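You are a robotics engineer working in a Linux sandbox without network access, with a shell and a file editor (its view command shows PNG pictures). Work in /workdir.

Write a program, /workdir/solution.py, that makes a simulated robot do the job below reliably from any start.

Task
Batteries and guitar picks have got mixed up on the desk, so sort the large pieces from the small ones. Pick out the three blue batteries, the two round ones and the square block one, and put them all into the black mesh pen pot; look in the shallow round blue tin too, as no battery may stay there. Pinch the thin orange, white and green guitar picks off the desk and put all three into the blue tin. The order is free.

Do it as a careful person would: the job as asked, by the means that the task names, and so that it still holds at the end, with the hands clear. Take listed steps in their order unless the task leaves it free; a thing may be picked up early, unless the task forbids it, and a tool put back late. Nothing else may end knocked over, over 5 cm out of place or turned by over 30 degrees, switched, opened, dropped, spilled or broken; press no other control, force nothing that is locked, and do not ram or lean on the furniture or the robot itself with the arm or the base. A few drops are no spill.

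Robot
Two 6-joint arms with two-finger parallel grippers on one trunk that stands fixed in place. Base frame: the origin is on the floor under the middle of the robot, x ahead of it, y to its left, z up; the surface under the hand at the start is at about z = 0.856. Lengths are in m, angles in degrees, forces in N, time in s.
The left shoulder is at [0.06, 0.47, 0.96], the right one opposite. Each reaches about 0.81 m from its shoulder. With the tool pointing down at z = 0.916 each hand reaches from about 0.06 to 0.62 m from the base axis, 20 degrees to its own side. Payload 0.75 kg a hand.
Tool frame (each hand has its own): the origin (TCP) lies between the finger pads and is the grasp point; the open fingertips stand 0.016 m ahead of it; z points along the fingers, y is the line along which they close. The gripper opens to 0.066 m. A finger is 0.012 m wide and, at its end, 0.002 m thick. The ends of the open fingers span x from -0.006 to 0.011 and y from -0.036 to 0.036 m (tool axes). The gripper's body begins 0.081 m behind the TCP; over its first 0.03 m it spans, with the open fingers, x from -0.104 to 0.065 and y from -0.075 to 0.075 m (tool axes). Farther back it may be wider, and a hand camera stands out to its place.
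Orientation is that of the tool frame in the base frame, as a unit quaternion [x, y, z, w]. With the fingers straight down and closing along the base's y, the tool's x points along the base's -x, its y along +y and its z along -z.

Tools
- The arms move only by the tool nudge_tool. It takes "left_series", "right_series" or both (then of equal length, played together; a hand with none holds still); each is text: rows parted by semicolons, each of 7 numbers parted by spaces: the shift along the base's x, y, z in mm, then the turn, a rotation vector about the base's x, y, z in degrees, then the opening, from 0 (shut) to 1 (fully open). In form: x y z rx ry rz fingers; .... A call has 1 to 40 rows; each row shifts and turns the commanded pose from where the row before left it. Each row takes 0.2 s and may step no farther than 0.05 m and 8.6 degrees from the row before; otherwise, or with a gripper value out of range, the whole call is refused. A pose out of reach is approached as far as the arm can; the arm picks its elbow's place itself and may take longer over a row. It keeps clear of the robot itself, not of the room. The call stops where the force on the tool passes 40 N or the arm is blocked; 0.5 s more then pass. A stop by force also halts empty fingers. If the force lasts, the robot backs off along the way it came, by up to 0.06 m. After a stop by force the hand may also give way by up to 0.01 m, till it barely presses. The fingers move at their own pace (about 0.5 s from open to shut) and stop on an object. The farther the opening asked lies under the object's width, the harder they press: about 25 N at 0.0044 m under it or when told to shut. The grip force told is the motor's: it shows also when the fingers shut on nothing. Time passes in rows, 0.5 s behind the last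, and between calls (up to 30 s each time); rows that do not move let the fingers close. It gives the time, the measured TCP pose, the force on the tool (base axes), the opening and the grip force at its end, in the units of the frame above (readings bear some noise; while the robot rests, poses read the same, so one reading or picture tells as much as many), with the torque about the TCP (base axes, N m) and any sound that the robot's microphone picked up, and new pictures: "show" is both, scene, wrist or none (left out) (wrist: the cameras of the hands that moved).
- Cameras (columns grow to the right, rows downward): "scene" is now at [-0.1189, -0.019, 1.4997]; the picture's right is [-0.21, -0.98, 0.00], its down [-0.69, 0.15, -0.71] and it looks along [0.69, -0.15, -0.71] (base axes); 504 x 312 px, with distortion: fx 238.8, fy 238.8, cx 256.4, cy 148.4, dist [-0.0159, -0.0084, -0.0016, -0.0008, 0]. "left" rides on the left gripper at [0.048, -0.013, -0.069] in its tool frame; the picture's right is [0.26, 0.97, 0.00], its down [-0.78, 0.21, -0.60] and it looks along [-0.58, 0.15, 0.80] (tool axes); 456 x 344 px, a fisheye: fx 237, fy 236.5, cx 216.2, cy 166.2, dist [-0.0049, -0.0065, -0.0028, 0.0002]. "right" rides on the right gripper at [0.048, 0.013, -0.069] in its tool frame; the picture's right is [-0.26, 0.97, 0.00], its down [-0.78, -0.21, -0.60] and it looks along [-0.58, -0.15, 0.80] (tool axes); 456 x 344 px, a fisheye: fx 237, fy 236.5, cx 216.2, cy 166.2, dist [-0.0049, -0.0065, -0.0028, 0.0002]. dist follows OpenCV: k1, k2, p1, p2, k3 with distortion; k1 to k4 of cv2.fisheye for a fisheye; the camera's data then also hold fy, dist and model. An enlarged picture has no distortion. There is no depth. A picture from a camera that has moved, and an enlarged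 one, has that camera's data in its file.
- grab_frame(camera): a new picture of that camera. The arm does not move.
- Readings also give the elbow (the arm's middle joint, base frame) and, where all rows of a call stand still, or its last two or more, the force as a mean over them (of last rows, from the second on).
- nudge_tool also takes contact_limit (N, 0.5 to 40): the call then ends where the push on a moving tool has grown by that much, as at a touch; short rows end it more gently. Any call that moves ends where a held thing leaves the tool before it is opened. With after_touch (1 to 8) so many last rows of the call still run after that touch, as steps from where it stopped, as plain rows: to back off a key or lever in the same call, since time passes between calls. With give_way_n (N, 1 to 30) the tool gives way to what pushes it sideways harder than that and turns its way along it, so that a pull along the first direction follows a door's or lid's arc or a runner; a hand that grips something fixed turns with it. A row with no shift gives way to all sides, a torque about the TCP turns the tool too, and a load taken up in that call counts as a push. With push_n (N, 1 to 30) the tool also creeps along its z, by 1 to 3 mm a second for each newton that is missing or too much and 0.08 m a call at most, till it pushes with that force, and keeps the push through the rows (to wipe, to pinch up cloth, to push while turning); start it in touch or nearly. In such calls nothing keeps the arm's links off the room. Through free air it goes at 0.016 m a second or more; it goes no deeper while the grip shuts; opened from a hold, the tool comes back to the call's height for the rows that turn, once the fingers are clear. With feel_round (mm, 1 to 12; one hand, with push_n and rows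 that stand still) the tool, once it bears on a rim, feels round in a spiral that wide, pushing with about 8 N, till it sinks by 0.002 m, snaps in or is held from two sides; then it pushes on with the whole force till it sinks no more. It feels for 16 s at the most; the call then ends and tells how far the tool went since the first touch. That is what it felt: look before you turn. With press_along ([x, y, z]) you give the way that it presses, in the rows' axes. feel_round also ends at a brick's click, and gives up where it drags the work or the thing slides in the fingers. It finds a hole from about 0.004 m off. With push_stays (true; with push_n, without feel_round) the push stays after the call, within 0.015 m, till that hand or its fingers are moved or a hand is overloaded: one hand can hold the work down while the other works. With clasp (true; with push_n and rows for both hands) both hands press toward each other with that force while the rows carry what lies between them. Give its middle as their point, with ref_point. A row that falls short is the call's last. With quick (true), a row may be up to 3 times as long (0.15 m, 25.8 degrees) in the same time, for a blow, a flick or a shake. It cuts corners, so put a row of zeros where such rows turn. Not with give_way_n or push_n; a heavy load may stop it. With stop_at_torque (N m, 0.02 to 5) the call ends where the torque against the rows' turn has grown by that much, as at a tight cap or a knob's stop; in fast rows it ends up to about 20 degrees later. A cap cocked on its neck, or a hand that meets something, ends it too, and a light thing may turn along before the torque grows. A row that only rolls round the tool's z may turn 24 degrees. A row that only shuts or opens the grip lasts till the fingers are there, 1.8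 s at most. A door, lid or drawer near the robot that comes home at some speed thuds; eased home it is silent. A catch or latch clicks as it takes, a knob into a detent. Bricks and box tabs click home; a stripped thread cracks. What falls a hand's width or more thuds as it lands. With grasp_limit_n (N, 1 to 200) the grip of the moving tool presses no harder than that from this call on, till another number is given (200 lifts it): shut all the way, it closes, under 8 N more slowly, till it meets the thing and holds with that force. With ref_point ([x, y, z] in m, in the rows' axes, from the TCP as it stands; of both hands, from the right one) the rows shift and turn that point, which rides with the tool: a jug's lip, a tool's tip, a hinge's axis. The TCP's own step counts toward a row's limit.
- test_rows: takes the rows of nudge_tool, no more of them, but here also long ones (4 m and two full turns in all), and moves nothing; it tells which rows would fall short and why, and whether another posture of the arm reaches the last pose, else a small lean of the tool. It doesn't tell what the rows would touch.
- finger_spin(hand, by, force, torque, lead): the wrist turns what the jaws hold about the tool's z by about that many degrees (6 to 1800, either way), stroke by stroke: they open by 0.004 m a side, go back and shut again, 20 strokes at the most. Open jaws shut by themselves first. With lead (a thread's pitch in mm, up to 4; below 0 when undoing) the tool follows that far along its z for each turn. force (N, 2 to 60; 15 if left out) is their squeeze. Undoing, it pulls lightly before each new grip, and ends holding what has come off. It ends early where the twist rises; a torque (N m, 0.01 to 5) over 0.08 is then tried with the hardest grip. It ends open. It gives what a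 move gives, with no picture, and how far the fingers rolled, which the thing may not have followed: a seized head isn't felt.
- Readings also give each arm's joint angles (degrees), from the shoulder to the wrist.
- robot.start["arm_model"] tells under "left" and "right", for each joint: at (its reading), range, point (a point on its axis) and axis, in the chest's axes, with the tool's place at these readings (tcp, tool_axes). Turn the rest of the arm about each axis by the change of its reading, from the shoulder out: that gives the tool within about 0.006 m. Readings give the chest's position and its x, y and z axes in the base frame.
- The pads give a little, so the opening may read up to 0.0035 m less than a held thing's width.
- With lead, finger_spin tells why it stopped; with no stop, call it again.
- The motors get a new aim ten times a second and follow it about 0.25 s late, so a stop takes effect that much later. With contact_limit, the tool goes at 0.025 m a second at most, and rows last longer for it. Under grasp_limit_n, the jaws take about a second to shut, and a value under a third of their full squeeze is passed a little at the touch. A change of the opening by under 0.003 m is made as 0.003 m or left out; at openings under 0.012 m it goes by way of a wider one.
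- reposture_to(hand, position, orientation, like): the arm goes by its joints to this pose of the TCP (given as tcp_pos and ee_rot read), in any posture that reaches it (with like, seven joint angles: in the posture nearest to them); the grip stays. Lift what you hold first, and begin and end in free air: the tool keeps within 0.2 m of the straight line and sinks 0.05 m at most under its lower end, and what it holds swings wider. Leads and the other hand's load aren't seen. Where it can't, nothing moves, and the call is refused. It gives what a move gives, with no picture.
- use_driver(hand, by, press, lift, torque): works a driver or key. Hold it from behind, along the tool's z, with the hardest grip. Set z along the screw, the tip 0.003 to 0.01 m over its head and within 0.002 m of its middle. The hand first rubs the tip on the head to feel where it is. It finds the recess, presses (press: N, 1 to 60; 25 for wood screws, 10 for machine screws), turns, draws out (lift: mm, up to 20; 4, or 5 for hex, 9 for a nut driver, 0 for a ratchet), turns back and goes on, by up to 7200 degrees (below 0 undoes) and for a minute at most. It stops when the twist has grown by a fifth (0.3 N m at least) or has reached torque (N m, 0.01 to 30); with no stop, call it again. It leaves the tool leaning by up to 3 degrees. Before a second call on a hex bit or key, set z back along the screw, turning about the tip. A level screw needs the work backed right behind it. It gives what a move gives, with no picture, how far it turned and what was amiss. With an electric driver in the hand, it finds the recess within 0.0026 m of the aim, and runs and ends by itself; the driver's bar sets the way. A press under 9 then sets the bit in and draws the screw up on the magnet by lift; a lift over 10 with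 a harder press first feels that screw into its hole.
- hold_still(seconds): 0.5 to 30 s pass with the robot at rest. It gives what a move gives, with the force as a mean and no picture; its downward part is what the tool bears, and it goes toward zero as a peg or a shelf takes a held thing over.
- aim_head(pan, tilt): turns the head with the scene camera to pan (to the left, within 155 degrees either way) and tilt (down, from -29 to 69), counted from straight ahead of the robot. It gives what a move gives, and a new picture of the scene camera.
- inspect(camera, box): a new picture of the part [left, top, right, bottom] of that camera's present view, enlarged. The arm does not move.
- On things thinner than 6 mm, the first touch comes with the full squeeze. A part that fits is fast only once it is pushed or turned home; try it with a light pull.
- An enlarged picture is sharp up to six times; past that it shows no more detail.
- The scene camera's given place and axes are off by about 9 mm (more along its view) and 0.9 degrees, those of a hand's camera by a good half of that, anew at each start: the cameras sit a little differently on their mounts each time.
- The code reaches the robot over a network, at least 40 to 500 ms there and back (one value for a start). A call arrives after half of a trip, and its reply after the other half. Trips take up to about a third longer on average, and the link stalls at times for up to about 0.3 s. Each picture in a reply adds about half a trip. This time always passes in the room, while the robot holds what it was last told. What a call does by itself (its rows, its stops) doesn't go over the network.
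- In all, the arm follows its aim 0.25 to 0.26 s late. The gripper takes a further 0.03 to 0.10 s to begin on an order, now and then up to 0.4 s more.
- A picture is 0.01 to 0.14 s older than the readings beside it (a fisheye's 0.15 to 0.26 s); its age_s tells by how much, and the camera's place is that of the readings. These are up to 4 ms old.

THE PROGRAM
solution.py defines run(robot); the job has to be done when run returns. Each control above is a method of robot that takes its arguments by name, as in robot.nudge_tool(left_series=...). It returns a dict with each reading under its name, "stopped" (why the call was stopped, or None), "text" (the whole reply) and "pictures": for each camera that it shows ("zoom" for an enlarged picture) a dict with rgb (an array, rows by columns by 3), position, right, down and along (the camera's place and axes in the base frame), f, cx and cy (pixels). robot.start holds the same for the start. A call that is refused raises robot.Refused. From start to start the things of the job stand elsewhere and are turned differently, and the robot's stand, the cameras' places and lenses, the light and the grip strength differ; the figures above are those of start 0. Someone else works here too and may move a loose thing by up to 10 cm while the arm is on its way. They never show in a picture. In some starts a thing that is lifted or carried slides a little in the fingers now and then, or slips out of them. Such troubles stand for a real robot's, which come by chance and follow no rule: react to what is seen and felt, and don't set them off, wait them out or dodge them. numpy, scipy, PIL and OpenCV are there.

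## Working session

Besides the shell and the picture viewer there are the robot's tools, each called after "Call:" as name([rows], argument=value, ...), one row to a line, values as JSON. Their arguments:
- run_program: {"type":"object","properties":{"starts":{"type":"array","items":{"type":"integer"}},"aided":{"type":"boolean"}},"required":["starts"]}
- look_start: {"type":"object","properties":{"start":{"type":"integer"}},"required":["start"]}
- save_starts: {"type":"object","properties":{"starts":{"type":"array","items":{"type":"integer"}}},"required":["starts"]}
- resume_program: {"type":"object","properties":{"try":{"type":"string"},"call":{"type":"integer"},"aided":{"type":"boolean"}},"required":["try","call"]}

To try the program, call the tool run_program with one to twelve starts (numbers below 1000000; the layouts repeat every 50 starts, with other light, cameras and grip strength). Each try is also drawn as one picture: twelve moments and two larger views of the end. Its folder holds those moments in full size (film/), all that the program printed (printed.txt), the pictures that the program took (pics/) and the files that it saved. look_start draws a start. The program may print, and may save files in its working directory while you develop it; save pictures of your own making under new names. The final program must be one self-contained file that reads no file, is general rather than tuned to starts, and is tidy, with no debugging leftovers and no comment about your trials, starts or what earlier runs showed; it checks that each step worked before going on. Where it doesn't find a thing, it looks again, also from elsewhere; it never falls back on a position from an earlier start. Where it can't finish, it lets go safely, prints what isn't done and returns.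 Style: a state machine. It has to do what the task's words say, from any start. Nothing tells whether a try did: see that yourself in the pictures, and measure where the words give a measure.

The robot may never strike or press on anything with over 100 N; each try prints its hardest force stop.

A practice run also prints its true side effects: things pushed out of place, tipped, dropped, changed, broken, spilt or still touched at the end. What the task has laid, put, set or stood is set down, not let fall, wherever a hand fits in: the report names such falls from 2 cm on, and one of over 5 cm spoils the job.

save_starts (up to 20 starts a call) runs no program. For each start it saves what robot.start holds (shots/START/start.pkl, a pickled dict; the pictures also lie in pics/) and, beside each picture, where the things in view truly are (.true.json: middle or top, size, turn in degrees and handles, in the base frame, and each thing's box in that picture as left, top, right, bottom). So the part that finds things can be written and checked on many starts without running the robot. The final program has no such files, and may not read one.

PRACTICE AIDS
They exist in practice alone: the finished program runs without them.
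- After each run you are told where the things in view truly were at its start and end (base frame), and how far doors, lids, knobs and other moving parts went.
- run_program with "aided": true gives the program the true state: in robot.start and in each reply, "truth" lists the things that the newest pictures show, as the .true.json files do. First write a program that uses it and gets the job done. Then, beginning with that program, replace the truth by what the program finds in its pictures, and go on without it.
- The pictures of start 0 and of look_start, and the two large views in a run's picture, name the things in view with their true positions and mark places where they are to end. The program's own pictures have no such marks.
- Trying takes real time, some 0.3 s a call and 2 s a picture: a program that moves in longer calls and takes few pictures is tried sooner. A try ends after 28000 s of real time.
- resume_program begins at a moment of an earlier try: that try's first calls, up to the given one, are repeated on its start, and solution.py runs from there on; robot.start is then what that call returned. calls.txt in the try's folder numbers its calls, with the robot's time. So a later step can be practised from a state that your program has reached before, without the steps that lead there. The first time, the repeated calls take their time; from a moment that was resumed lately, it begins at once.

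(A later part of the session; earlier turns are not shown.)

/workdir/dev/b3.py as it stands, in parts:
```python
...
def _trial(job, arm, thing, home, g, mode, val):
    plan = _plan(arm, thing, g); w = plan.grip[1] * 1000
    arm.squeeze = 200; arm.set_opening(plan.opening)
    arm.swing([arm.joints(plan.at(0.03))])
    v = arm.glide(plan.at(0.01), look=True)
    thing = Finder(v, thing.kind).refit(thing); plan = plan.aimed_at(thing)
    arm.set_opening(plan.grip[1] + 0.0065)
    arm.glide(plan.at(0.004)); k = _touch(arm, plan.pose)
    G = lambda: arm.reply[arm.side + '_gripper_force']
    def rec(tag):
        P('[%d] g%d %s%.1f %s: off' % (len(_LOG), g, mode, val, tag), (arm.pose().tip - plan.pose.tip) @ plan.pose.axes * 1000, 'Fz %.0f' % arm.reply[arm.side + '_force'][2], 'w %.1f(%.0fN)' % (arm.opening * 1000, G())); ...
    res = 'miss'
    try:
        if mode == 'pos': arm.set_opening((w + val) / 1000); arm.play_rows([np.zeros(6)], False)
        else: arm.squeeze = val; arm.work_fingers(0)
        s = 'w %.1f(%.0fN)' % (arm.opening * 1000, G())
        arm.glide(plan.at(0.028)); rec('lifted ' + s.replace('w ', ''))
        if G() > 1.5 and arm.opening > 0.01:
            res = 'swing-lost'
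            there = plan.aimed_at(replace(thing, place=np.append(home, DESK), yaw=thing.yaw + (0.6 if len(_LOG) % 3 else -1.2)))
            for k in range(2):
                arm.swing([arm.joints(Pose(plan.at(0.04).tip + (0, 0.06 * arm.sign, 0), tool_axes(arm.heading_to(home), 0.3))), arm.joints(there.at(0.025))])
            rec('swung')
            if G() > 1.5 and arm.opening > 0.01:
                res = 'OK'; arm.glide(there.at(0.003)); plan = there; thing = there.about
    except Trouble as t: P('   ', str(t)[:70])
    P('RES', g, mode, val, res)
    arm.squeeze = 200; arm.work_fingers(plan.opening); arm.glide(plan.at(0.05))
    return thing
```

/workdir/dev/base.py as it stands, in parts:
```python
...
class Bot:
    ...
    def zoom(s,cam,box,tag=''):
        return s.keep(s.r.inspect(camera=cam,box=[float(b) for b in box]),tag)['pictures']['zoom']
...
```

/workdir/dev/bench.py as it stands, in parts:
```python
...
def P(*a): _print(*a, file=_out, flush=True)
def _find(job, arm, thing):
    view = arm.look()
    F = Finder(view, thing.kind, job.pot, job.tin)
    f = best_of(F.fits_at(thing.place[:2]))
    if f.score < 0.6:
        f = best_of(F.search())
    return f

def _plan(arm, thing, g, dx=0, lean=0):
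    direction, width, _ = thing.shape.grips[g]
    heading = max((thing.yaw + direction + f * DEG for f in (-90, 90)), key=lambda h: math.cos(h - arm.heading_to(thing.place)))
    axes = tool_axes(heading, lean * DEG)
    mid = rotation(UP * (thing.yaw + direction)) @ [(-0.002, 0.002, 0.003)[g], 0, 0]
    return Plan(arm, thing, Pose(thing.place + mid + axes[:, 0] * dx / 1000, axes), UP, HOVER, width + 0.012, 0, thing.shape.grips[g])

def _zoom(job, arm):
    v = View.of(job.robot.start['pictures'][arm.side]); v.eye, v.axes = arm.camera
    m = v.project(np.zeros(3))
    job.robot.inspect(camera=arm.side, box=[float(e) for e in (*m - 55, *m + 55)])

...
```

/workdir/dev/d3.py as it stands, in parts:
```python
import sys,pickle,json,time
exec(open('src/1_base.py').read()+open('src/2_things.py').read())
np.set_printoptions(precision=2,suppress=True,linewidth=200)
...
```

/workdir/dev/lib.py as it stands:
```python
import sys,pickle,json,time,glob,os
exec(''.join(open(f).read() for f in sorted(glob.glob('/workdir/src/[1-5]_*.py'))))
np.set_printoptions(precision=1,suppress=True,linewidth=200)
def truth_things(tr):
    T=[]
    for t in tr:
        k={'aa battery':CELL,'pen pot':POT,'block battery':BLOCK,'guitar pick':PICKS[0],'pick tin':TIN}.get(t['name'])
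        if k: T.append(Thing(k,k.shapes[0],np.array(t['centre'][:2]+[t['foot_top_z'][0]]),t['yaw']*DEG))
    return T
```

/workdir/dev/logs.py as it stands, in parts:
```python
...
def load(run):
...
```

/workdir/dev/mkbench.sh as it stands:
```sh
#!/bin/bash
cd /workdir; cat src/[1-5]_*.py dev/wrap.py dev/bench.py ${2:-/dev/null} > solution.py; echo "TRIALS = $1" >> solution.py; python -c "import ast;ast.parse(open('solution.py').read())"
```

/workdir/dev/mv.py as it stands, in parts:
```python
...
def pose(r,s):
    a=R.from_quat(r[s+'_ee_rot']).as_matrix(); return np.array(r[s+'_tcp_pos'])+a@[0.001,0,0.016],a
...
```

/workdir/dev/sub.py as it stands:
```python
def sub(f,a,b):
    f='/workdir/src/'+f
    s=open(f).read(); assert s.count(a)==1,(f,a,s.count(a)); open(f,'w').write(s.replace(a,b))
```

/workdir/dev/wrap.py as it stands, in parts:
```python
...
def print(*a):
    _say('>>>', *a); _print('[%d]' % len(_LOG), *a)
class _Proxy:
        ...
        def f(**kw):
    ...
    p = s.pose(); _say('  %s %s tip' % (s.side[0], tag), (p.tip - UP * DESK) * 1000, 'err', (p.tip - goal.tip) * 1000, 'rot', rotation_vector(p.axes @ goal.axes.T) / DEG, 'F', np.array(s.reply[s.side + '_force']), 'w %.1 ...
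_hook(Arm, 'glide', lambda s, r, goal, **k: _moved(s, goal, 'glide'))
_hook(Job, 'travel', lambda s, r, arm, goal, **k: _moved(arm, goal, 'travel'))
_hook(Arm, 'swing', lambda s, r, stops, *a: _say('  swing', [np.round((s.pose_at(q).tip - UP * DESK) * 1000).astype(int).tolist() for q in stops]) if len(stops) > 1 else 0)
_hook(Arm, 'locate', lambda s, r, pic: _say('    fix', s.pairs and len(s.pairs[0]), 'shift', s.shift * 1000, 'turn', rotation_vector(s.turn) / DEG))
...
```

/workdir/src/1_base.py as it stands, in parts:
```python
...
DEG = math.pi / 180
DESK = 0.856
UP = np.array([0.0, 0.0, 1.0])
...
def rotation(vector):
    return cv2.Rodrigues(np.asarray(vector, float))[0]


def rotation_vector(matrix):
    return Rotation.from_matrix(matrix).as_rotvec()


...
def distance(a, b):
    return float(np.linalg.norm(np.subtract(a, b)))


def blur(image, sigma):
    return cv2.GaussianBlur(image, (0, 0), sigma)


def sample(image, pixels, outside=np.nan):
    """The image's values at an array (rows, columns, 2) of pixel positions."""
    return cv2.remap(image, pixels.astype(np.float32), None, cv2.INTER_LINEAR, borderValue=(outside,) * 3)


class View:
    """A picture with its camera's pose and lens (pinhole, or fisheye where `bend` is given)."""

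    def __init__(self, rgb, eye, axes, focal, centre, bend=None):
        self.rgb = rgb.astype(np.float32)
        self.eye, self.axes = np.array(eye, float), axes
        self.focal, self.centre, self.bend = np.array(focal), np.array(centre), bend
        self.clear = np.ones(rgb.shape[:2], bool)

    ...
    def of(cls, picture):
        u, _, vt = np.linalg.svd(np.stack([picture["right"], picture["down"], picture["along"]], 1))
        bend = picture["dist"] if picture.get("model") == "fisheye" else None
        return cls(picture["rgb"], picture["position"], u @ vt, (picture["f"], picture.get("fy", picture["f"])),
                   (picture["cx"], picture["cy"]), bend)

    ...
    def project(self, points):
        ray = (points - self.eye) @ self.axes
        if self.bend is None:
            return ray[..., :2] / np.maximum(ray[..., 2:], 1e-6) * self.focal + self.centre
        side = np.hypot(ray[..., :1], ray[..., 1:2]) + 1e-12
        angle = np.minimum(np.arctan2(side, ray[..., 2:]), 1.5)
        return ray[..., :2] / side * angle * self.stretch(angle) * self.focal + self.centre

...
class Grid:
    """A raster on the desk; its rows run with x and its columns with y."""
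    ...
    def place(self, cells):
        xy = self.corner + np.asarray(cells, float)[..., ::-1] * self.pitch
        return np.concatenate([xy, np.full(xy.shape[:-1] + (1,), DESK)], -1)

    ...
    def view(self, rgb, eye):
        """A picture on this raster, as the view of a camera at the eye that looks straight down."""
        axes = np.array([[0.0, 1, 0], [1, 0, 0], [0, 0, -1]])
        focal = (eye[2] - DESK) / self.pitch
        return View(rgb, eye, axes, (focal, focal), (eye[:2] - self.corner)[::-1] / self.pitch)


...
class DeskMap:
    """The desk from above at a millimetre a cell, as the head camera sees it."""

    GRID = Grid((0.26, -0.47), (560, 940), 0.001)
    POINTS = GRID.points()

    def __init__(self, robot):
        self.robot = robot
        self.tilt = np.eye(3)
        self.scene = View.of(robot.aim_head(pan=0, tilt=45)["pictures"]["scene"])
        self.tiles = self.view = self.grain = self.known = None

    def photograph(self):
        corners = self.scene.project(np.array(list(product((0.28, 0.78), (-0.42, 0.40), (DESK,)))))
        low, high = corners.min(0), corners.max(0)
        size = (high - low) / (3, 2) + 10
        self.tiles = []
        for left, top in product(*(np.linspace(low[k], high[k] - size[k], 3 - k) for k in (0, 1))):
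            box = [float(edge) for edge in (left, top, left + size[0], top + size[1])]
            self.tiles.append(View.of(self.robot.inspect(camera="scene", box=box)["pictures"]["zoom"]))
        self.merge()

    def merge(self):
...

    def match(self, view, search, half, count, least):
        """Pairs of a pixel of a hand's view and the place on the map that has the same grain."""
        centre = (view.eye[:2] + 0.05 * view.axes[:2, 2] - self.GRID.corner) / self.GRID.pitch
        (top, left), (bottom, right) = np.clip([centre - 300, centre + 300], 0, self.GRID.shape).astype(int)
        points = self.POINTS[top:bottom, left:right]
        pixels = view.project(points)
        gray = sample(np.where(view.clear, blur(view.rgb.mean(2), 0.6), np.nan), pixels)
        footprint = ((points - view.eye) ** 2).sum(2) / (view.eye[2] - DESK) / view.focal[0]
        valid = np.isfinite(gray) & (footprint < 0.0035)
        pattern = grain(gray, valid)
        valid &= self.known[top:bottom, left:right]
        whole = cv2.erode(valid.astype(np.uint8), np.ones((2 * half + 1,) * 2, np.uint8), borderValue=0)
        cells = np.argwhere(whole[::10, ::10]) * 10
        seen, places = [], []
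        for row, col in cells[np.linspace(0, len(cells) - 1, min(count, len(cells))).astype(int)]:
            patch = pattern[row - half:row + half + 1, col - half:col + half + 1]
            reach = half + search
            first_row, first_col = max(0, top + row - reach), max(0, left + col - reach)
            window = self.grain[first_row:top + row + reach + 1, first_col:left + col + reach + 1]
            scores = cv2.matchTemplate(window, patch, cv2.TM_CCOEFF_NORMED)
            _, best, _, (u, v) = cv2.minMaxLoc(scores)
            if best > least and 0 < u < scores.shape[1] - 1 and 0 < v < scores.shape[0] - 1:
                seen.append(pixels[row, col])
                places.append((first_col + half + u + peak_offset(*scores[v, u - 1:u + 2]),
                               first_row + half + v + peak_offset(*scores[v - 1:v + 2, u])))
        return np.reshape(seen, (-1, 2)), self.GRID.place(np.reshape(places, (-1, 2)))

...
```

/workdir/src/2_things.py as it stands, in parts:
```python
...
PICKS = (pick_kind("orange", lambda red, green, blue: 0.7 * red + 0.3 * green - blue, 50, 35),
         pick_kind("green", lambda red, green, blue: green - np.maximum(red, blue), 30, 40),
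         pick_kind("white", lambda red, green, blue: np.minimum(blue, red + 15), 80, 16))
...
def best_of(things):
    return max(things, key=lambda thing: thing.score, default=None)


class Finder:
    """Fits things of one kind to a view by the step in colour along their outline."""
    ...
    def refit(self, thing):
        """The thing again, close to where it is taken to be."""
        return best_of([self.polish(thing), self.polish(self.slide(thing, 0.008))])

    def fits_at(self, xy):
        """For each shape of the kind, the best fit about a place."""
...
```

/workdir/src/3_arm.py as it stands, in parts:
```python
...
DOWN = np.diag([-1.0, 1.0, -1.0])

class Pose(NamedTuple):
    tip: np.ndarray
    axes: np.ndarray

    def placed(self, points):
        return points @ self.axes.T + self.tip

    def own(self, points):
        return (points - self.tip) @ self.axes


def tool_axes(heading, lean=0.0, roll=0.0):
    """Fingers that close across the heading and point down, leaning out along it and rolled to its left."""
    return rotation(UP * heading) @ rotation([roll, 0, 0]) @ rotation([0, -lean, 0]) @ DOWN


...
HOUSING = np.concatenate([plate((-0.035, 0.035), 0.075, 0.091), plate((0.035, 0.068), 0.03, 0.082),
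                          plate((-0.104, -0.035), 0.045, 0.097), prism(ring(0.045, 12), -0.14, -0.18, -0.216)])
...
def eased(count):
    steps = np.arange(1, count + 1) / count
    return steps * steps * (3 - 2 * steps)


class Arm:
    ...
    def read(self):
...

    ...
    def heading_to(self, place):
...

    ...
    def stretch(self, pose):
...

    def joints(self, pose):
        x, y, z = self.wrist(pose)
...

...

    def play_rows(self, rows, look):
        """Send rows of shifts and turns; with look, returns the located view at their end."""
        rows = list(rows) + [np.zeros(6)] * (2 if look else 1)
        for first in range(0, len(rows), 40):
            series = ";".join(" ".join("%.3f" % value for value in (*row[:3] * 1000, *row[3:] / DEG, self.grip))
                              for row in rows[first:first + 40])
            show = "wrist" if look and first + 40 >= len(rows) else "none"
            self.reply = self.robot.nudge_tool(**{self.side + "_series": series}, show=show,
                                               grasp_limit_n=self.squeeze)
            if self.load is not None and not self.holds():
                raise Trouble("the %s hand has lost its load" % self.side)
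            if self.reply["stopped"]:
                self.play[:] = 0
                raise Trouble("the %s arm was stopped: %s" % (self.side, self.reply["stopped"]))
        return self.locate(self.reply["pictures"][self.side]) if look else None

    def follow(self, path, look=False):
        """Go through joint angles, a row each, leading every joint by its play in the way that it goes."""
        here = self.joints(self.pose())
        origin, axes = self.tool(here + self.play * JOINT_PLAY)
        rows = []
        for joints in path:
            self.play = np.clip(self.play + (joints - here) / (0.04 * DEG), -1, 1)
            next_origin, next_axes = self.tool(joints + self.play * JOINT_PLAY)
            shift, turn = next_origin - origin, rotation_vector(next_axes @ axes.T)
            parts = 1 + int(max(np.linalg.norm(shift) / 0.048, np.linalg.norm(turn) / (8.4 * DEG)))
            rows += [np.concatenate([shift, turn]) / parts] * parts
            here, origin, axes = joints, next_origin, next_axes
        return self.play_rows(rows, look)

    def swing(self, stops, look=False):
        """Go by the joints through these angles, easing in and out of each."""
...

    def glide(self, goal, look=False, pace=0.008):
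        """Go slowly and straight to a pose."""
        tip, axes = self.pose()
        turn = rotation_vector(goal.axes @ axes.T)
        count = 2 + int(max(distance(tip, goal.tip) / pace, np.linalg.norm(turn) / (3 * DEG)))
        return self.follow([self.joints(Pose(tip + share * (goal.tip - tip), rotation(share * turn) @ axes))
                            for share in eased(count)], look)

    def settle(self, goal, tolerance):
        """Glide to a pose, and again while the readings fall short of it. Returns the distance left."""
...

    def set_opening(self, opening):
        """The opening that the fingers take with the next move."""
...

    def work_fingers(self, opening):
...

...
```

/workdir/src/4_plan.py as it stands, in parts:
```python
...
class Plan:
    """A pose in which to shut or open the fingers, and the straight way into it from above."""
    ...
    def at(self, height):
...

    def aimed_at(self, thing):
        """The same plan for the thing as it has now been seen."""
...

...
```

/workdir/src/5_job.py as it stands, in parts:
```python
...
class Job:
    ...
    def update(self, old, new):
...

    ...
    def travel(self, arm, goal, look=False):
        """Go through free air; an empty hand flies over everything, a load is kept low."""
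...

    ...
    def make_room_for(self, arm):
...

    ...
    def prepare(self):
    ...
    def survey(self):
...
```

```bash
cd /workdir; cat > dev/k2.py <<'E'
exec(open('/workdir/dev/lib.py').read())
class R: start=pickle.load(open('/workdir/shots/0/start.pkl','rb'))
def flat(h,p,s):
    return rotation(UP*h)@rotation([0,p-90*DEG,0])@rotation(UP*s*90*DEG)@DOWN
for side in ('left','right'):
  a=Arm(R,side,None)
  for s in (1,-1):
    for y in (0.0,0.1,0.2,0.3):
      for h,p in ((0,15),(-15,15),(0,45)):
        ax=flat(h*DEG*a.sign,p*DEG,s); pose=Pose(np.array([0.285,y*a.sign,DESK]),ax)
        if side=='left' or y==0.2: print(side,s,y,h,p,a.joints(pose)/DEG,'st %.0f'%(a.stretch(pose)*1000),'cam',(pose.placed(a.camera.tip)-pose.tip)*1000,'hmin %.0f'%((pose.placed(HOUSING)[:,2].min()-DESK)*1000))
E
python dev/k2.py
```

```text
left 1 0.0 0 15 [-88.   32.6  77.7  80.7  78.  136.1] st 472 cam [-79.1 -46.1  34.5] hmin -49
left 1 0.0 -15 15 [-86.7  39.1  92.6  95.6  67.2 127.8] st 418 cam [-88.3 -24.1  34.5] hmin -49
left 1 0.0 0 45 [-81.2  43.5  76.1  52.4  61.8 160.7] st 477 cam [-51.3 -46.1  69.4] hmin 11
left 1 0.1 0 15 [-87.5  43.9 104.1  84.6  75.8 120.8] st 372 cam [-79.1 -46.1  34.5] hmin -49
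left 1 0.1 -15 15 [-85.7  48.6 116.3 102.2  68.9 112.5] st 320 cam [-88.3 -24.1  34.5] hmin -49
left 1 0.1 0 45 [-78.9  58.  102.5  59.5  53.6 150.3] st 379 cam [-51.3 -46.1  69.4] hmin 11
left 1 0.2 0 15 [-86.5  51.9 126.3  89.2  74.6 106.2] st 274 cam [-79.1 -46.1  34.5] hmin -49
left 1 0.2 -15 15 [-83.7  54.6 137.1 109.2  72.4  97.3] st 222 cam [-88.3 -24.1  34.5] hmin -49
left 1 0.2 0 45 [-75.   71.1 124.4  68.   47.4 141.6] st 283 cam [-51.3 -46.1  69.4] hmin 11
left 1 0.3 0 15 [-84.5  55.4 146.2  95.7  75.1  89.3] st 176 cam [-79.1 -46.1  34.5] hmin -49
left 1 0.3 -15 15 [-78.3  53.  155.8 119.1  81.   78.4] st 127 cam [-88.3 -24.1  34.5] hmin -49
left 1 0.3 0 45 [-66.8  84.9 143.4  78.5  41.6 136.3] st 190 cam [-51.3 -46.1  69.4] hmin 11
left -1 0.0 0 15 [-88.   32.3  77.1  80.6  78.1 -43.6] st 474 cam [-85.7  46.1   9.7] hmin -49
left -1 0.0 -15 15 [-86.8  38.9  92.1  95.4  67.2 -51.9] st 420 cam [-70.9  66.8   9.7] hmin -49
left -1 0.0 0 45 [-81.3  43.2  75.5  52.3  62.  -19. ] st 479 cam [-69.4  46.1  51.3] hmin 11
left -1 0.1 0 15 [-87.5  43.7 103.7  84.5  75.8 -58.9] st 374 cam [-85.7  46.1   9.7] hmin -49
left -1 0.1 -15 15 [-85.8  48.5 115.9 102.   68.9 -67.2] st 321 cam [-70.9  66.8   9.7] hmin -49
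left -1 0.1 0 45 [-79.   57.7 102.1  59.4  53.8 -29.6] st 381 cam [-69.4  46.1  51.3] hmin 11
left -1 0.2 0 15 [-86.5  51.8 125.9  89.1  74.6 -73.5] st 276 cam [-85.7  46.1   9.7] hmin -49
left -1 0.2 -15 15 [-83.9  54.5 136.7 109.   72.3 -82.4] st 223 cam [-70.9  66.8   9.7] hmin -49
left -1 0.2 0 45 [-75.1  70.8 124.   67.9  47.5 -38.3] st 285 cam [-69.4  46.1  51.3] hmin 11
left -1 0.3 0 15 [-84.5  55.4 145.8  95.6  75.  -90.3] st 178 cam [-85.7  46.1   9.7] hmin -49
left -1 0.3 -15 15 [ -78.8   53.2  155.5  118.6   80.7 -101.2] st 129 cam [-70.9  66.8   9.7] hmin -49
left -1 0.3 0 45 [-67.1  84.6 143.1  78.3  41.7 -43.7] st 192 cam [-69.4  46.1  51.3] hmin 11
right 1 0.2 0 15 [ 86.5  51.8 125.9 -89.1  74.6  73.5] st 276 cam [-85.2 -46.1   9.9] hmin -49
right 1 0.2 -15 15 [  83.9   54.5  136.7 -109.    72.3   82.4] st 223 cam [-70.4 -66.6   9.9] hmin -49
right 1 0.2 0 45 [ 75.1  70.8 124.  -67.9  47.5  38.3] st 285 cam [-68.9 -46.1  51.2] hmin 11
right -1 0.2 0 15 [  86.5   51.9  126.3  -89.2   74.6 -106.2] st 274 cam [-78.8  46.1  34. ] hmin -49
right -1 0.2 -15 15 [  83.7   54.6  137.1 -109.2   72.4  -97.3] st 222 cam [-88.   24.1  34. ] hmin -49
right -1 0.2 0 45 [  75.    71.1  124.4  -68.    47.4 -141.6] st 283 cam [-51.2  46.1  68.9] hmin 11
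```

```bash
cd /workdir; cat dev/sub.py; cp -r src src_pinch; python - <<'E'
import sys; sys.path.insert(0,'dev')
from sub import sub
sub('1_base.py','GRID = Grid((0.26, -0.47), (560, 940), 0.001)','GRID = Grid((0.24, -0.47), (580, 940), 0.001)')
sub('1_base.py','product((0.28, 0.78), (-0.42, 0.40)','product((0.255, 0.78), (-0.42, 0.40)')
sub('1_base.py','''    def match(self, view''','''    def find_edge(self):
        """The desk's front edge: the farthest of the straight lines that run across the front of the map."""
        level = np.log(np.where(self.view.clear, blur(self.view.rgb.mean(2), 0.6), np.nan) + 20)
        xs, ys = np.meshgrid(np.arange(0.26, 0.35, 0.0005), np.linspace(-0.25, 0.35, 150))
        slopes = np.linspace(-0.06, 0.06, 121)
        steps = []
        for slope in slopes:
            lines = np.stack([xs + slope * ys, ys, np.full_like(xs, DESK)], -1)
            steps.append(np.abs(np.median(np.nan_to_num(np.gradient(sample(level, self.view.project(lines)), axis=1)), 0)))
        steps = np.array(steps)
        strongest = steps.max(0)
        last = np.flatnonzero(strongest > max(0.15 * strongest.max(), min(3 * np.median(strongest), 0.9 * strongest.max())))[-1]
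        steps[:, :max(last - 8, 0)] = 0
        row, column = np.unravel_index(steps.argmax(), steps.shape)
        self.dbg = strongest, column
        self.edge = np.array([xs[0, column], 0, DESK]), -math.atan(slopes[row])

    def match(self, view''')
E
cat > dev/d5.py <<'E'
exec(open('/workdir/dev/lib.py').read())
def pic(f):
    p=json.load(open(f[:-4]+'.json')); p['rgb']=cv2.imread(f)[...,::-1].copy(); return p
for run in sys.argv[1:]:
    D=DeskMap.__new__(DeskMap); D.tilt=np.eye(3)
    D.tiles=[View.of(pic(f)) for f in sorted(glob.glob('/workdir/runs/%s/pics/*zoom.png'%run))[:6]]
    D.merge(); D.find_edge(); s,c=D.dbg
    print(run,'%.1f %.2f'%(D.edge[0][0]*1000,D.edge[1]/DEG),'step %.3f max %.3f beyond %.3f med %.3f'%(s[c],s.max(),s[c+8:].max(),np.median(s)), 'vis %.2f'%D.view.clear[int((D.edge[0][0]-0.243)*1000),220:820].mean())
E
python dev/d5.py 009_start{1,2,4,5,6,7} 010_start0 012_start{1,2,3,4}
```

```text
def sub(f,a,b):
    f='/workdir/src/'+f
    s=open(f).read(); assert s.count(a)==1,(f,a,s.count(a)); open(f,'w').write(s.replace(a,b))
009_start1 301.0 -0.63 step 0.095 max 0.464 beyond 0.026 med 0.015 vis 1.00
009_start2 305.5 -0.00 step 0.408 max 0.408 beyond 0.060 med 0.014 vis 1.00
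009_start4 296.5 -0.00 step 0.088 max 0.516 beyond 0.027 med 0.014 vis 1.00
009_start5 307.0 0.40 step 0.068 max 0.404 beyond 0.024 med 0.011 vis 1.00
009_start6 288.0 0.46 step 0.374 max 0.374 beyond 0.047 med 0.011 vis 1.00
009_start7 306.5 -0.69 step 0.079 max 0.420 beyond 0.024 med 0.013 vis 1.00
010_start0 285.0 -0.52 step 0.084 max 0.084 beyond 0.027 med 0.014 vis 1.00
012_start1 301.0 -0.63 step 0.084 max 0.448 beyond 0.025 med 0.014 vis 1.00
012_start2 305.0 -0.11 step 0.410 max 0.410 beyond 0.052 med 0.013 vis 1.00
012_start3 276.5 0.80 step 0.054 max 0.054 beyond 0.022 med 0.012 vis 0.63
012_start4 296.5 -0.00 step 0.084 max 0.543 beyond 0.028 med 0.014 vis 1.00
```

```bash
cd /workdir; cat >> dev/d5.py <<'E'
    im=np.clip(D.view.rgb,0,255).astype(np.uint8)[20:110,170:850,::-1]; im=cv2.resize(im,None,fx=2,fy=2)
    r=int(((D.edge[0][0]-0.26)*1000+.5)*2); im[r,590:610]=(0,0,255)
    IM=globals().setdefault('IM',[]); IM.append(im[::-1,::-1])
cv2.imwrite('/workdir/dev/t.png',np.vstack(IM))
E
python dev/d5.py 009_start{1,2,5,6,7} 012_start3 >/dev/null
```

```text
(no output)
```

View /workdir/dev/t.png

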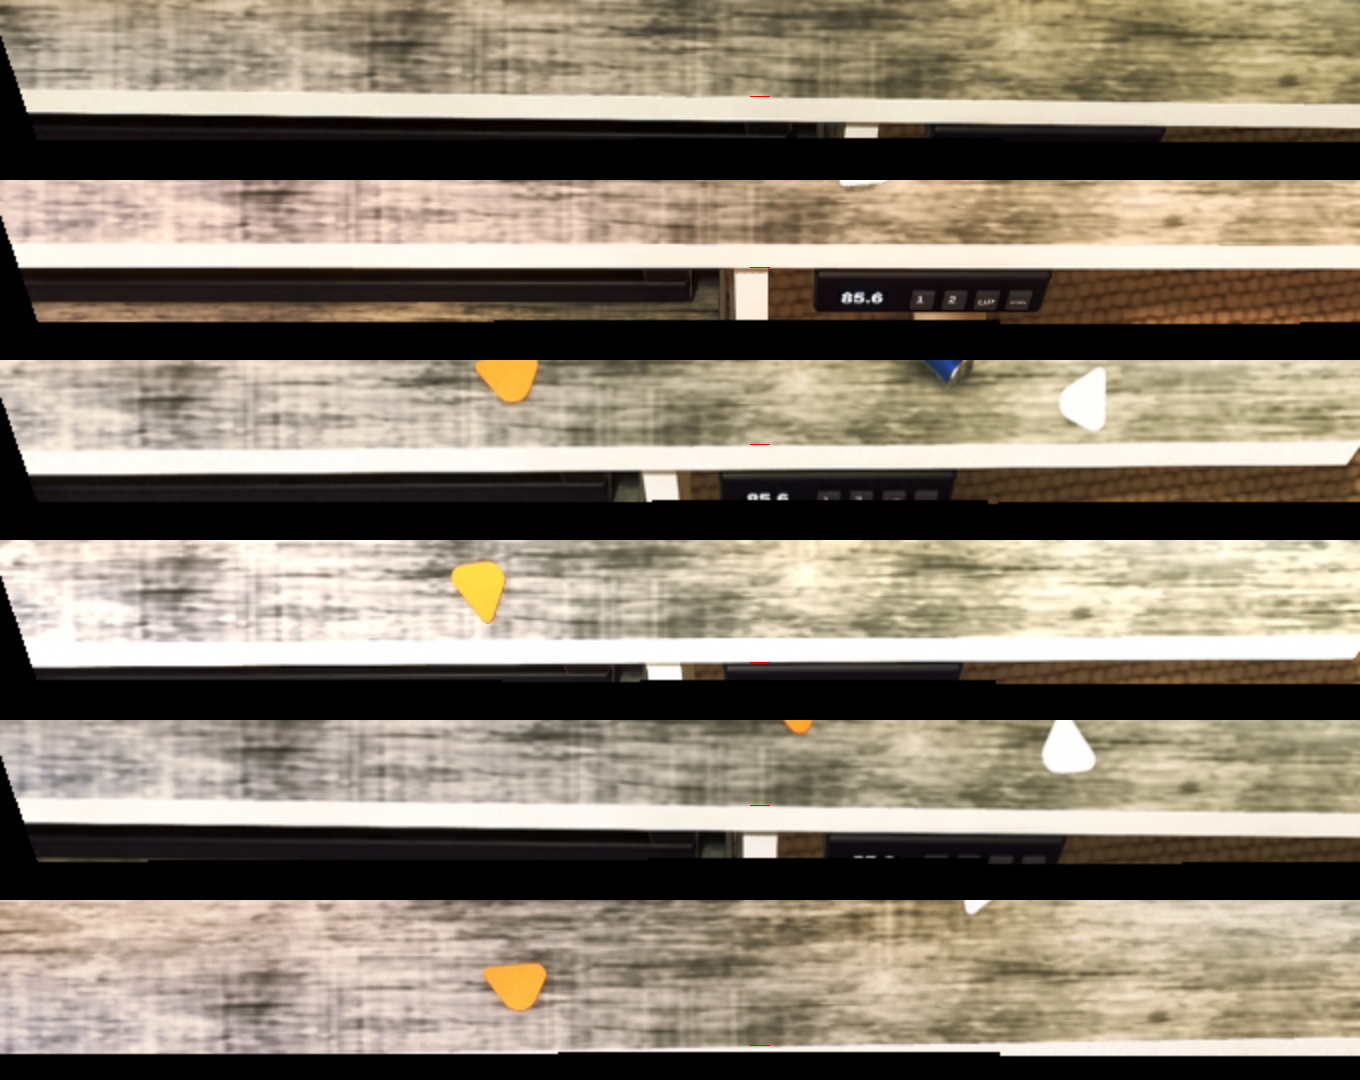

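```bash
cd /workdir; python - <<'E'
import re
f='src/1_base.py'; s=open(f).read()
a=s.index('    def find_edge(self):'); b=s.index('    def match(self, view')
s=s[:a]+'''    def find_edge(self):
        """Find the desk's front edge by the white band under it: first its lower border, then its upper one."""
        gray = np.where(self.view.clear, blur(self.view.rgb.mean(2), 0.6), np.nan)
        xs, ys = np.meshgrid(np.arange(0.245, 0.35, 0.00025), np.linspace(-0.25, 0.35, 150))

        def rises(slope):
            lines = np.stack([xs + slope * ys, ys, np.full_like(xs, DESK)], -1)
            return np.nan_to_num(np.gradient(sample(gray, self.view.project(lines)), axis=1))

        slope = max(np.linspace(-0.06, 0.06, 161), key=lambda slope: np.percentile(rises(slope), 25, axis=0).max())
        first = np.percentile(rises(slope), 25, axis=0).argmax() + 28
        steps = np.median(rises(slope), axis=0)[first:first + 40] ** 2
        weights = np.maximum(steps - steps.max() / 3, 0)
        x = xs[0, first:first + 40] @ weights / weights.sum()
        self.dbg = x - xs[0, first - 28], steps.max() ** 0.5
        self.edge = Pose(np.array([x, 0, DESK]), rotation(UP * -math.atan(slope)))

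'''+s[b:]
pose='''class Pose(NamedTuple):
    tip: np.ndarray
    axes: np.ndarray

    def placed(self, points):
        return points @ self.axes.T + self.tip

    def own(self, points):
        return (points - self.tip) @ self.axes


'''
s=s.replace('class View:',pose+'class View:')
open(f,'w').write(s)
f='src/3_arm.py'; s=open(f).read(); assert pose in s; s=s.replace(pose,'')
s=s.replace('''    def play_rows(self, rows, look):''','''    def play_rows(self, rows, look, **how):''').replace('''grasp_limit_n=self.squeeze)''','''grasp_limit_n=self.squeeze, **how)''')
s=s.replace('def follow(self, path, look=False):','def follow(self, path, look=False, **how):').replace('return self.play_rows(rows, look)','return self.play_rows(rows, look, **how)')
s=s.replace('def glide(self, goal, look=False, pace=0.008):','def glide(self, goal, look=False, pace=0.008, **how):').replace('for share in eased(count)], look)','for share in eased(count)], look, **how)')
open(f,'w').write(s)
f='dev/d5.py'; s=open(f).read()
s=s[:s.index('    D.merge()')]+'''    D.merge(); D.find_edge(); print(run,'%.1f %.2f'%(D.edge.tip[0]*1000,rotation_vector(D.edge.axes)[2]/DEG),'band %.1f step %.1f'%(D.dbg[0]*1000,D.dbg[1]))\n'''
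open(f,'w').write(s)
E
python dev/d5.py 009_start{1,2,4,5,6,7} 012_start{1,2,4}
cat > dev/b4.py <<'E'

def _touch(arm, goal, step=0.0015):
    for k in range(14):
        z = arm.read().tip[2]
        arm.glide(Pose(np.append(goal.tip[:2], arm.pose().tip[2] - step), goal.axes), pace=0.004)
        if z - arm.read().tip[2] < 0.0003 and arm.pose().tip[2] < goal.tip[2] + 0.003 and arm.reply[arm.side + '_force'][2] > 7.5: return k
    return -1
def wrap(a): return (a + math.pi) % (2 * math.pi) - math.pi
def _drag2(job, arm, thing, goal, inboard=0.0, lean=20):
    turn = wrap(goal.yaw - thing.yaw)
    axes = tool_axes(arm.heading_to((thing.place + goal.place) / 2) - turn / 2, lean * DEG)
    on = Pose(thing.place + (inboard, 0, 0.0012) - axes[:, 0] * 0.0055, axes)
    plan = Plan(arm, thing, on, UP, 0.03, 0.03, 0)
    arm.set_opening(0.03); arm.swing([arm.joints(plan.at(0.035))], look=True); v = arm.glide(plan.at(0.012), look=True)
    thing = Finder(v, thing.kind).refit(thing); plan = plan.aimed_at(thing)
    arm.set_opening(0.007); arm.glide(plan.at(0.004)); k = _touch(arm, plan.pose)
    p0 = arm.pose(); P('touch', k, (p0.tip - plan.pose.tip) * 1000, arm.reply[arm.side + '_force'])
    end = replace(plan, pose=p0).aimed_at(goal).pose
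    for i in range(4):
        arm.glide(Pose(np.append(end.tip[:2], arm.pose().tip[2]), end.axes), pace=0.004, push_n=3, press_along=[0, 0, -1])
        e = (arm.pose().tip - end.tip) * 1000
        P('  leg', i, e, rotation_vector(arm.pose().axes @ end.axes.T) / DEG, arm.reply[arm.side + '_force'])
        if np.hypot(*e[:2]) < 1.5: break
    p1 = arm.pose()
    arm.glide(Pose(p1.tip + UP * 0.02, p1.axes)); arm.set_opening(0.04); v = arm.glide(Pose(p1.tip + UP * 0.04, p1.axes), look=True)
    f = Finder(v, thing.kind).refit(goal)
    if f.score < 0.6: f = best_of(Finder(v, thing.kind).fits_at(goal.place[:2]))
    P('[%d] drag by' % len(_LOG), (goal.place - thing.place) * 1000, 'turn %.0f' % (turn / DEG), 'err', (f.place - goal.place) * 1000, '%.0f' % (wrap(f.yaw - goal.yaw) / DEG), 'score %.2f' % f.score, 'fix', arm.pairs and len(arm.pairs[0]))
    job.update(job.cur, f); job.cur = f
    return f
def _flat(arm, edge, p):
    return edge.axes @ rotation([0, (p - 90) * DEG, 0]) @ rotation(UP * arm.sign * 90 * DEG) @ DOWN
def _run(robot):
    job = Job(robot); job.prepare(); job.desk.find_edge(); job.survey(); edge = job.desk.edge
    P('edge', edge.tip * 1000, job.desk.dbg)
    for arm in job.arms:
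        c = [t for t in job.loose if t.kind in PICKS and (t.place[1] - job.tin.place[1]) * arm.sign > 0.09 and distance(t.place[:2], arm.shoulder[:2]) < 0.6]
        if not c: continue
        thing = job.cur = min(c, key=lambda t: t.place[0]); job.make_room_for(arm)
        job.travel(arm, _plan(arm, thing, 0, 0, 15).at(0.06)); thing = _find(job, arm, thing)
        y = np.clip(abs(thing.place[1]), 0.12, 0.22) * arm.sign
        for k in range(4):
            t = wrap(math.pi - thing.yaw)
            thing = _drag2(job, arm, thing, replace(thing, place=edge.placed(np.array([0.03, y, 0])), yaw=thing.yaw + np.clip(t, -1.2, 1.2)))
            if abs(wrap(math.pi - thing.yaw)) < 0.3: break
        thing = _drag2(job, arm, thing, replace(thing, place=edge.placed(np.array([0.006, y, 0])), yaw=math.pi), 0.002)
        P('inside by', edge.own(thing.place) * 1000)
        spot = edge.placed(np.array([-0.0015, edge.own(thing.place)[1], 0.003]))
        arm.set_opening(0.03)
        arm.swing([arm.joints(Pose(spot + (0.02, 0, 0.08), tool_axes(arm.heading_to(spot))))])
        for p, dx, dz in ((75, 0.02, 0.07), (50, 0.02, 0.07), (30, 0.02, 0.08), (12, 0.02, 0.09), (12, -0.015, 0.05), (12, -0.025, 0.025), (12, -0.025, 0.0)):
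            arm.swing([arm.joints(Pose(spot + (dx, 0, dz), _flat(arm, edge, p)))], look=True)
            P('[%d]' % (len(_LOG) - 1), p, dx, dz, 'fix', arm.pairs and len(arm.pairs[0]), 'shift', arm.shift * 1000, 'turn', rotation_vector(arm.turn) / DEG, 'err', (arm.pose().tip - spot - (dx, 0, dz)) * 1000)
        ax = _flat(arm, edge, 12)
        def rec(tag):
            P('[%d] %s: off' % (len(_LOG), tag), (arm.pose().tip - spot) * 1000, 'Fz', arm.reply[arm.side + '_force'], 'w %.1f(%.0fN)' % (arm.opening * 1000, arm.reply[arm.side + '_gripper_force'])); _zoom(job, arm)
        arm.set_opening(0.02); arm.settle(Pose(spot - (0.012, 0, 0), ax), 0.001); rec('near')
        arm.settle(Pose(spot, ax), 0.001); rec('in')
        arm.squeeze = 12; arm.work_fingers(0); rec('shut')
        arm.glide(Pose(spot + (0, 0, 0.015), ax)); rec('up')
        arm.swing([arm.joints(Pose(spot + (0.02, 0, 0.04), _flat(arm, edge, 30))), arm.joints(Pose(spot + (0.05, 0, 0.05), _flat(arm, edge, 60)))]); rec('over')
        arm.swing([arm.joints(Pose(spot + (0.06, 0, 0.026), _flat(arm, edge, 60)))]); arm.work_fingers(0.02); rec('open')
        arm.swing([arm.joints(Pose(spot + (0.06, 0, 0.14), _flat(arm, edge, 90)))])
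E
dev/mkbench.sh "[]" dev/b4.py
```

```text
009_start1 300.9 -0.64 band 12.1 step 10.0
009_start2 317.6 0.04 band 12.1 step 7.1
009_start4 296.4 0.13 band 12.1 step 10.1
009_start5 306.7 0.43 band 12.2 step 8.1
009_start6 300.4 0.39 band 12.2 step 6.0
009_start7 306.4 -0.60 band 12.4 step 9.0
012_start1 300.9 -0.64 band 11.9 step 9.5
012_start2 317.5 0.00 band 12.3 step 6.2
012_start4 296.4 0.13 band 12.1 step 9.3
```

Call:
run_program(starts=[3], aided=true)

```text
start 3: the program ran to its end; ended at 46 s after 26 calls; force stops 0; side effects: none; picture: runs/019_start3/film.png
truly, at the start (base frame, m): aa battery middle [0.43, 0.0, 0.867], turned -90.0 degrees; pen pot middle [0.545, 0.0, 0.905], turned -90.0 degrees; aa battery middle [0.392, -0.221, 0.863], turned 97.0 degrees; block battery middle [0.458, 0.204, 0.88], turned 165.0 degrees; guitar pick middle [0.335, 0.117, 0.857], turned 155.0 degrees; pick tin middle [0.43, 0.0, 0.867], turned -90.0 degrees; guitar pick middle [0.379, -0.116, 0.857], turned -114.0 degrees; guitar pick middle [0.477, -0.246, 0.857], turned -132.0 degrees; left click button middle [0.621, 0.097, 0.876], slid to -0.0 (shut 0.0, open 0.001); right click button middle [0.626, 0.061, 0.876], slid to -0.0 (shut 0.0, open 0.001)
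truly, at the end (base frame, m): aa battery middle [0.43, 0.0, 0.867], turned -90.0 degrees; pen pot middle [0.545, 0.0, 0.905], turned -90.0 degrees; aa battery middle [0.392, -0.221, 0.863], turned 97.0 degrees; guitar pick middle [0.335, 0.117, 0.857], turned 155.0 degrees; pick tin middle [0.43, 0.0, 0.867], turned -90.0 degrees; guitar pick middle [0.379, -0.116, 0.857], turned -114.0 degrees; guitar pick middle [0.477, -0.246, 0.857], turned -132.0 degrees; desk down button middle [0.296, -0.135, 0.819], slid to -0.0 (shut 0.0, open 0.002); left click button middle [0.621, 0.097, 0.876], slid to -0.0 (shut 0.0, open 0.001); right click button middle [0.626, 0.061, 0.876], slid to -0.0 (shut 0.0, open 0.001); trackball middle [0.648, 0.082, 0.872], turned -82.0 degrees; patch cable plug middle [0.613, -0.025, 0.862], turned -180.0 degrees; USB stick middle [0.658, 0.194, 0.86], turned 20.0 degrees; patch cable plug middle [0.613, -0.07, 0.862], turned 180.0 degrees; trackball ball middle [0.687, 0.088, 0.894], turned -90.0 degrees; patch cable plug middle [0.693, -0.1, 0.862], turned 180.0 degrees
truly, parts that move: left click button slides from 0 (shut) to 1 (open) mm: -0 at the start, -0 to -0 on the way, -0 at the end; right click button slides from 0 (shut) to 1 (open) mm: -0 at the start, -0 to -0 on the way, -0 at the end; number pad comma key slides from 0 (shut) to 3 (open) mm: -0 at the start, -0 to -0 on the way, -0 at the end; right Alt key slides from 0 (shut) to 3 (open) mm: -0 at the start, -0 to -0 on the way, -0 at the end; Sys key slides from 0 (shut) to 3 (open) mm: -0 at the start, -0 to -0 on the way, -0 at the end; Menu key slides from 0 (shut) to 3 (open) mm: -0 at the start, -0 to -0 on the way, -0 at the end; right Ctrl key slides from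 0 (shut) to 3 (open) mm: -0 at the start, -0 to -0 on the way, -0 at the end; Space key slides from 0 (shut) to 3 (open) mm: -0 at the start, -0 to -0 on the way, -0 at the end
.py", line 1638, in _run
    thing = _drag2(job, arm, thing, replace(thing, place=edge.placed(np.array([0.03, y, 0])), yaw=thing.yaw + np.clip(t, -1.2, 1.2)))
  File "solution.py", line 1608, in _drag2
    arm.set_opening(0.03); arm.swing([arm.joints(plan.at(0.035))], look=True); v = arm.glide(plan.at(0.012), look=True)
                           ~~~~~~~~~^^^^^^^^^^^^^^^^^^^^^^^^^^^^^^^^^^^^^^^^^
  File "solution.py", line 1463, in g
    r = f(s, *a, **k); after(s, r, *a, **k); return r
                       ~~~~~^^^^^^^^^^^^^^^
TypeError: <lambda>() got an unexpected keyword argument 'look'

pr su t=46 cpu=5
```

```bash
cd /workdir; sed -i "s/lambda s, r, stops, \*a: /lambda s, r, stops, *a, **k: /; s/lambda s, r, goal, \*\*k:/lambda s, r, goal, *a, **k:/" dev/wrap.py; dev/mkbench.sh "[]" dev/b4.py
```

```text
(no output)
```

Call:
run_program(starts=[3], aided=true)

```text
start 3: the program ran to its end; ended at 413 s after 173 calls; force stops 0; side effects: none; picture: runs/020_start3/film.png
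truly, at the start (base frame, m): aa battery middle [0.43, 0.0, 0.867], turned -90.0 degrees; pen pot middle [0.545, 0.0, 0.905], turned -90.0 degrees; aa battery middle [0.392, -0.221, 0.863], turned 97.0 degrees; block battery middle [0.458, 0.204, 0.88], turned 165.0 degrees; guitar pick middle [0.335, 0.117, 0.857], turned 155.0 degrees; pick tin middle [0.43, 0.0, 0.867], turned -90.0 degrees; guitar pick middle [0.379, -0.116, 0.857], turned -114.0 degrees; guitar pick middle [0.477, -0.246, 0.857], turned -132.0 degrees; left click button middle [0.621, 0.097, 0.876], slid to -0.0 (shut 0.0, open 0.001); right click button middle [0.626, 0.061, 0.876], slid to -0.0 (shut 0.0, open 0.001)
truly, at the end (base frame, m): aa battery middle [0.43, 0.0, 0.867], turned -90.0 degrees; pen pot middle [0.545, 0.0, 0.905], turned -90.0 degrees; aa battery middle [0.392, -0.221, 0.863], turned 97.0 degrees; block battery middle [0.458, 0.204, 0.88], turned 165.0 degrees; guitar pick middle [0.307, 0.119, 0.857], turned -152.0 degrees; pick tin middle [0.43, 0.0, 0.867], turned -90.0 degrees; guitar pick middle [0.3, -0.133, 0.857], turned -101.0 degrees; guitar pick middle [0.477, -0.246, 0.857], turned -132.0 degrees; patch cable plug middle [0.613, -0.07, 0.862], turned 180.0 degrees; patch cable plug middle [0.613, -0.025, 0.862], turned -180.0 degrees; Sys key middle [0.589, 0.466, 0.873], slid to -0.0 (shut 0.0, open 0.003); right Alt key middle [0.589, 0.49, 0.873], slid to -0.0 (shut 0.0, open 0.003); Menu key middle [0.59, 0.443, 0.873], slid to -0.0 (shut 0.0, open 0.003); right Ctrl key middle [0.591, 0.419, 0.873], slid to -0.0 (shut 0.0, open 0.003); Space key middle [0.587, 0.56, 0.873], slid to -0.0 (shut 0.0, open 0.003); dot key middle [0.608, 0.488, 0.873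], slid to -0.0 (shut 0.0, open 0.003)
truly, parts that move: left click button slides from 0 (shut) to 1 (open) mm: -0 at the start, -0 to -0 on the way, -0 at the end; right click button slides from 0 (shut) to 1 (open) mm: -0 at the start, -0 to -0 on the way, -0 at the end; number pad comma key slides from 0 (shut) to 3 (open) mm: -0 at the start, -0 to -0 on the way, -0 at the end; right Alt key slides from 0 (shut) to 3 (open) mm: -0 at the start, -0 to -0 on the way, -0 at the end; Sys key slides from 0 (shut) to 3 (open) mm: -0 at the start, -0 to -0 on the way, -0 at the end; Menu key slides from 0 (shut) to 3 (open) mm: -0 at the start, -0 to -0 on the way, -0 at the end; right Ctrl key slides from 0 (shut) to 3 (open) mm: -0 at the start, -0 to -0 on the way, -0 at the end; Space key slides from 0 (shut) to 3 (open) mm: -0 at the start, -0 to -0 on the way, -0 at the end
pr su t=413 cpu=14
```

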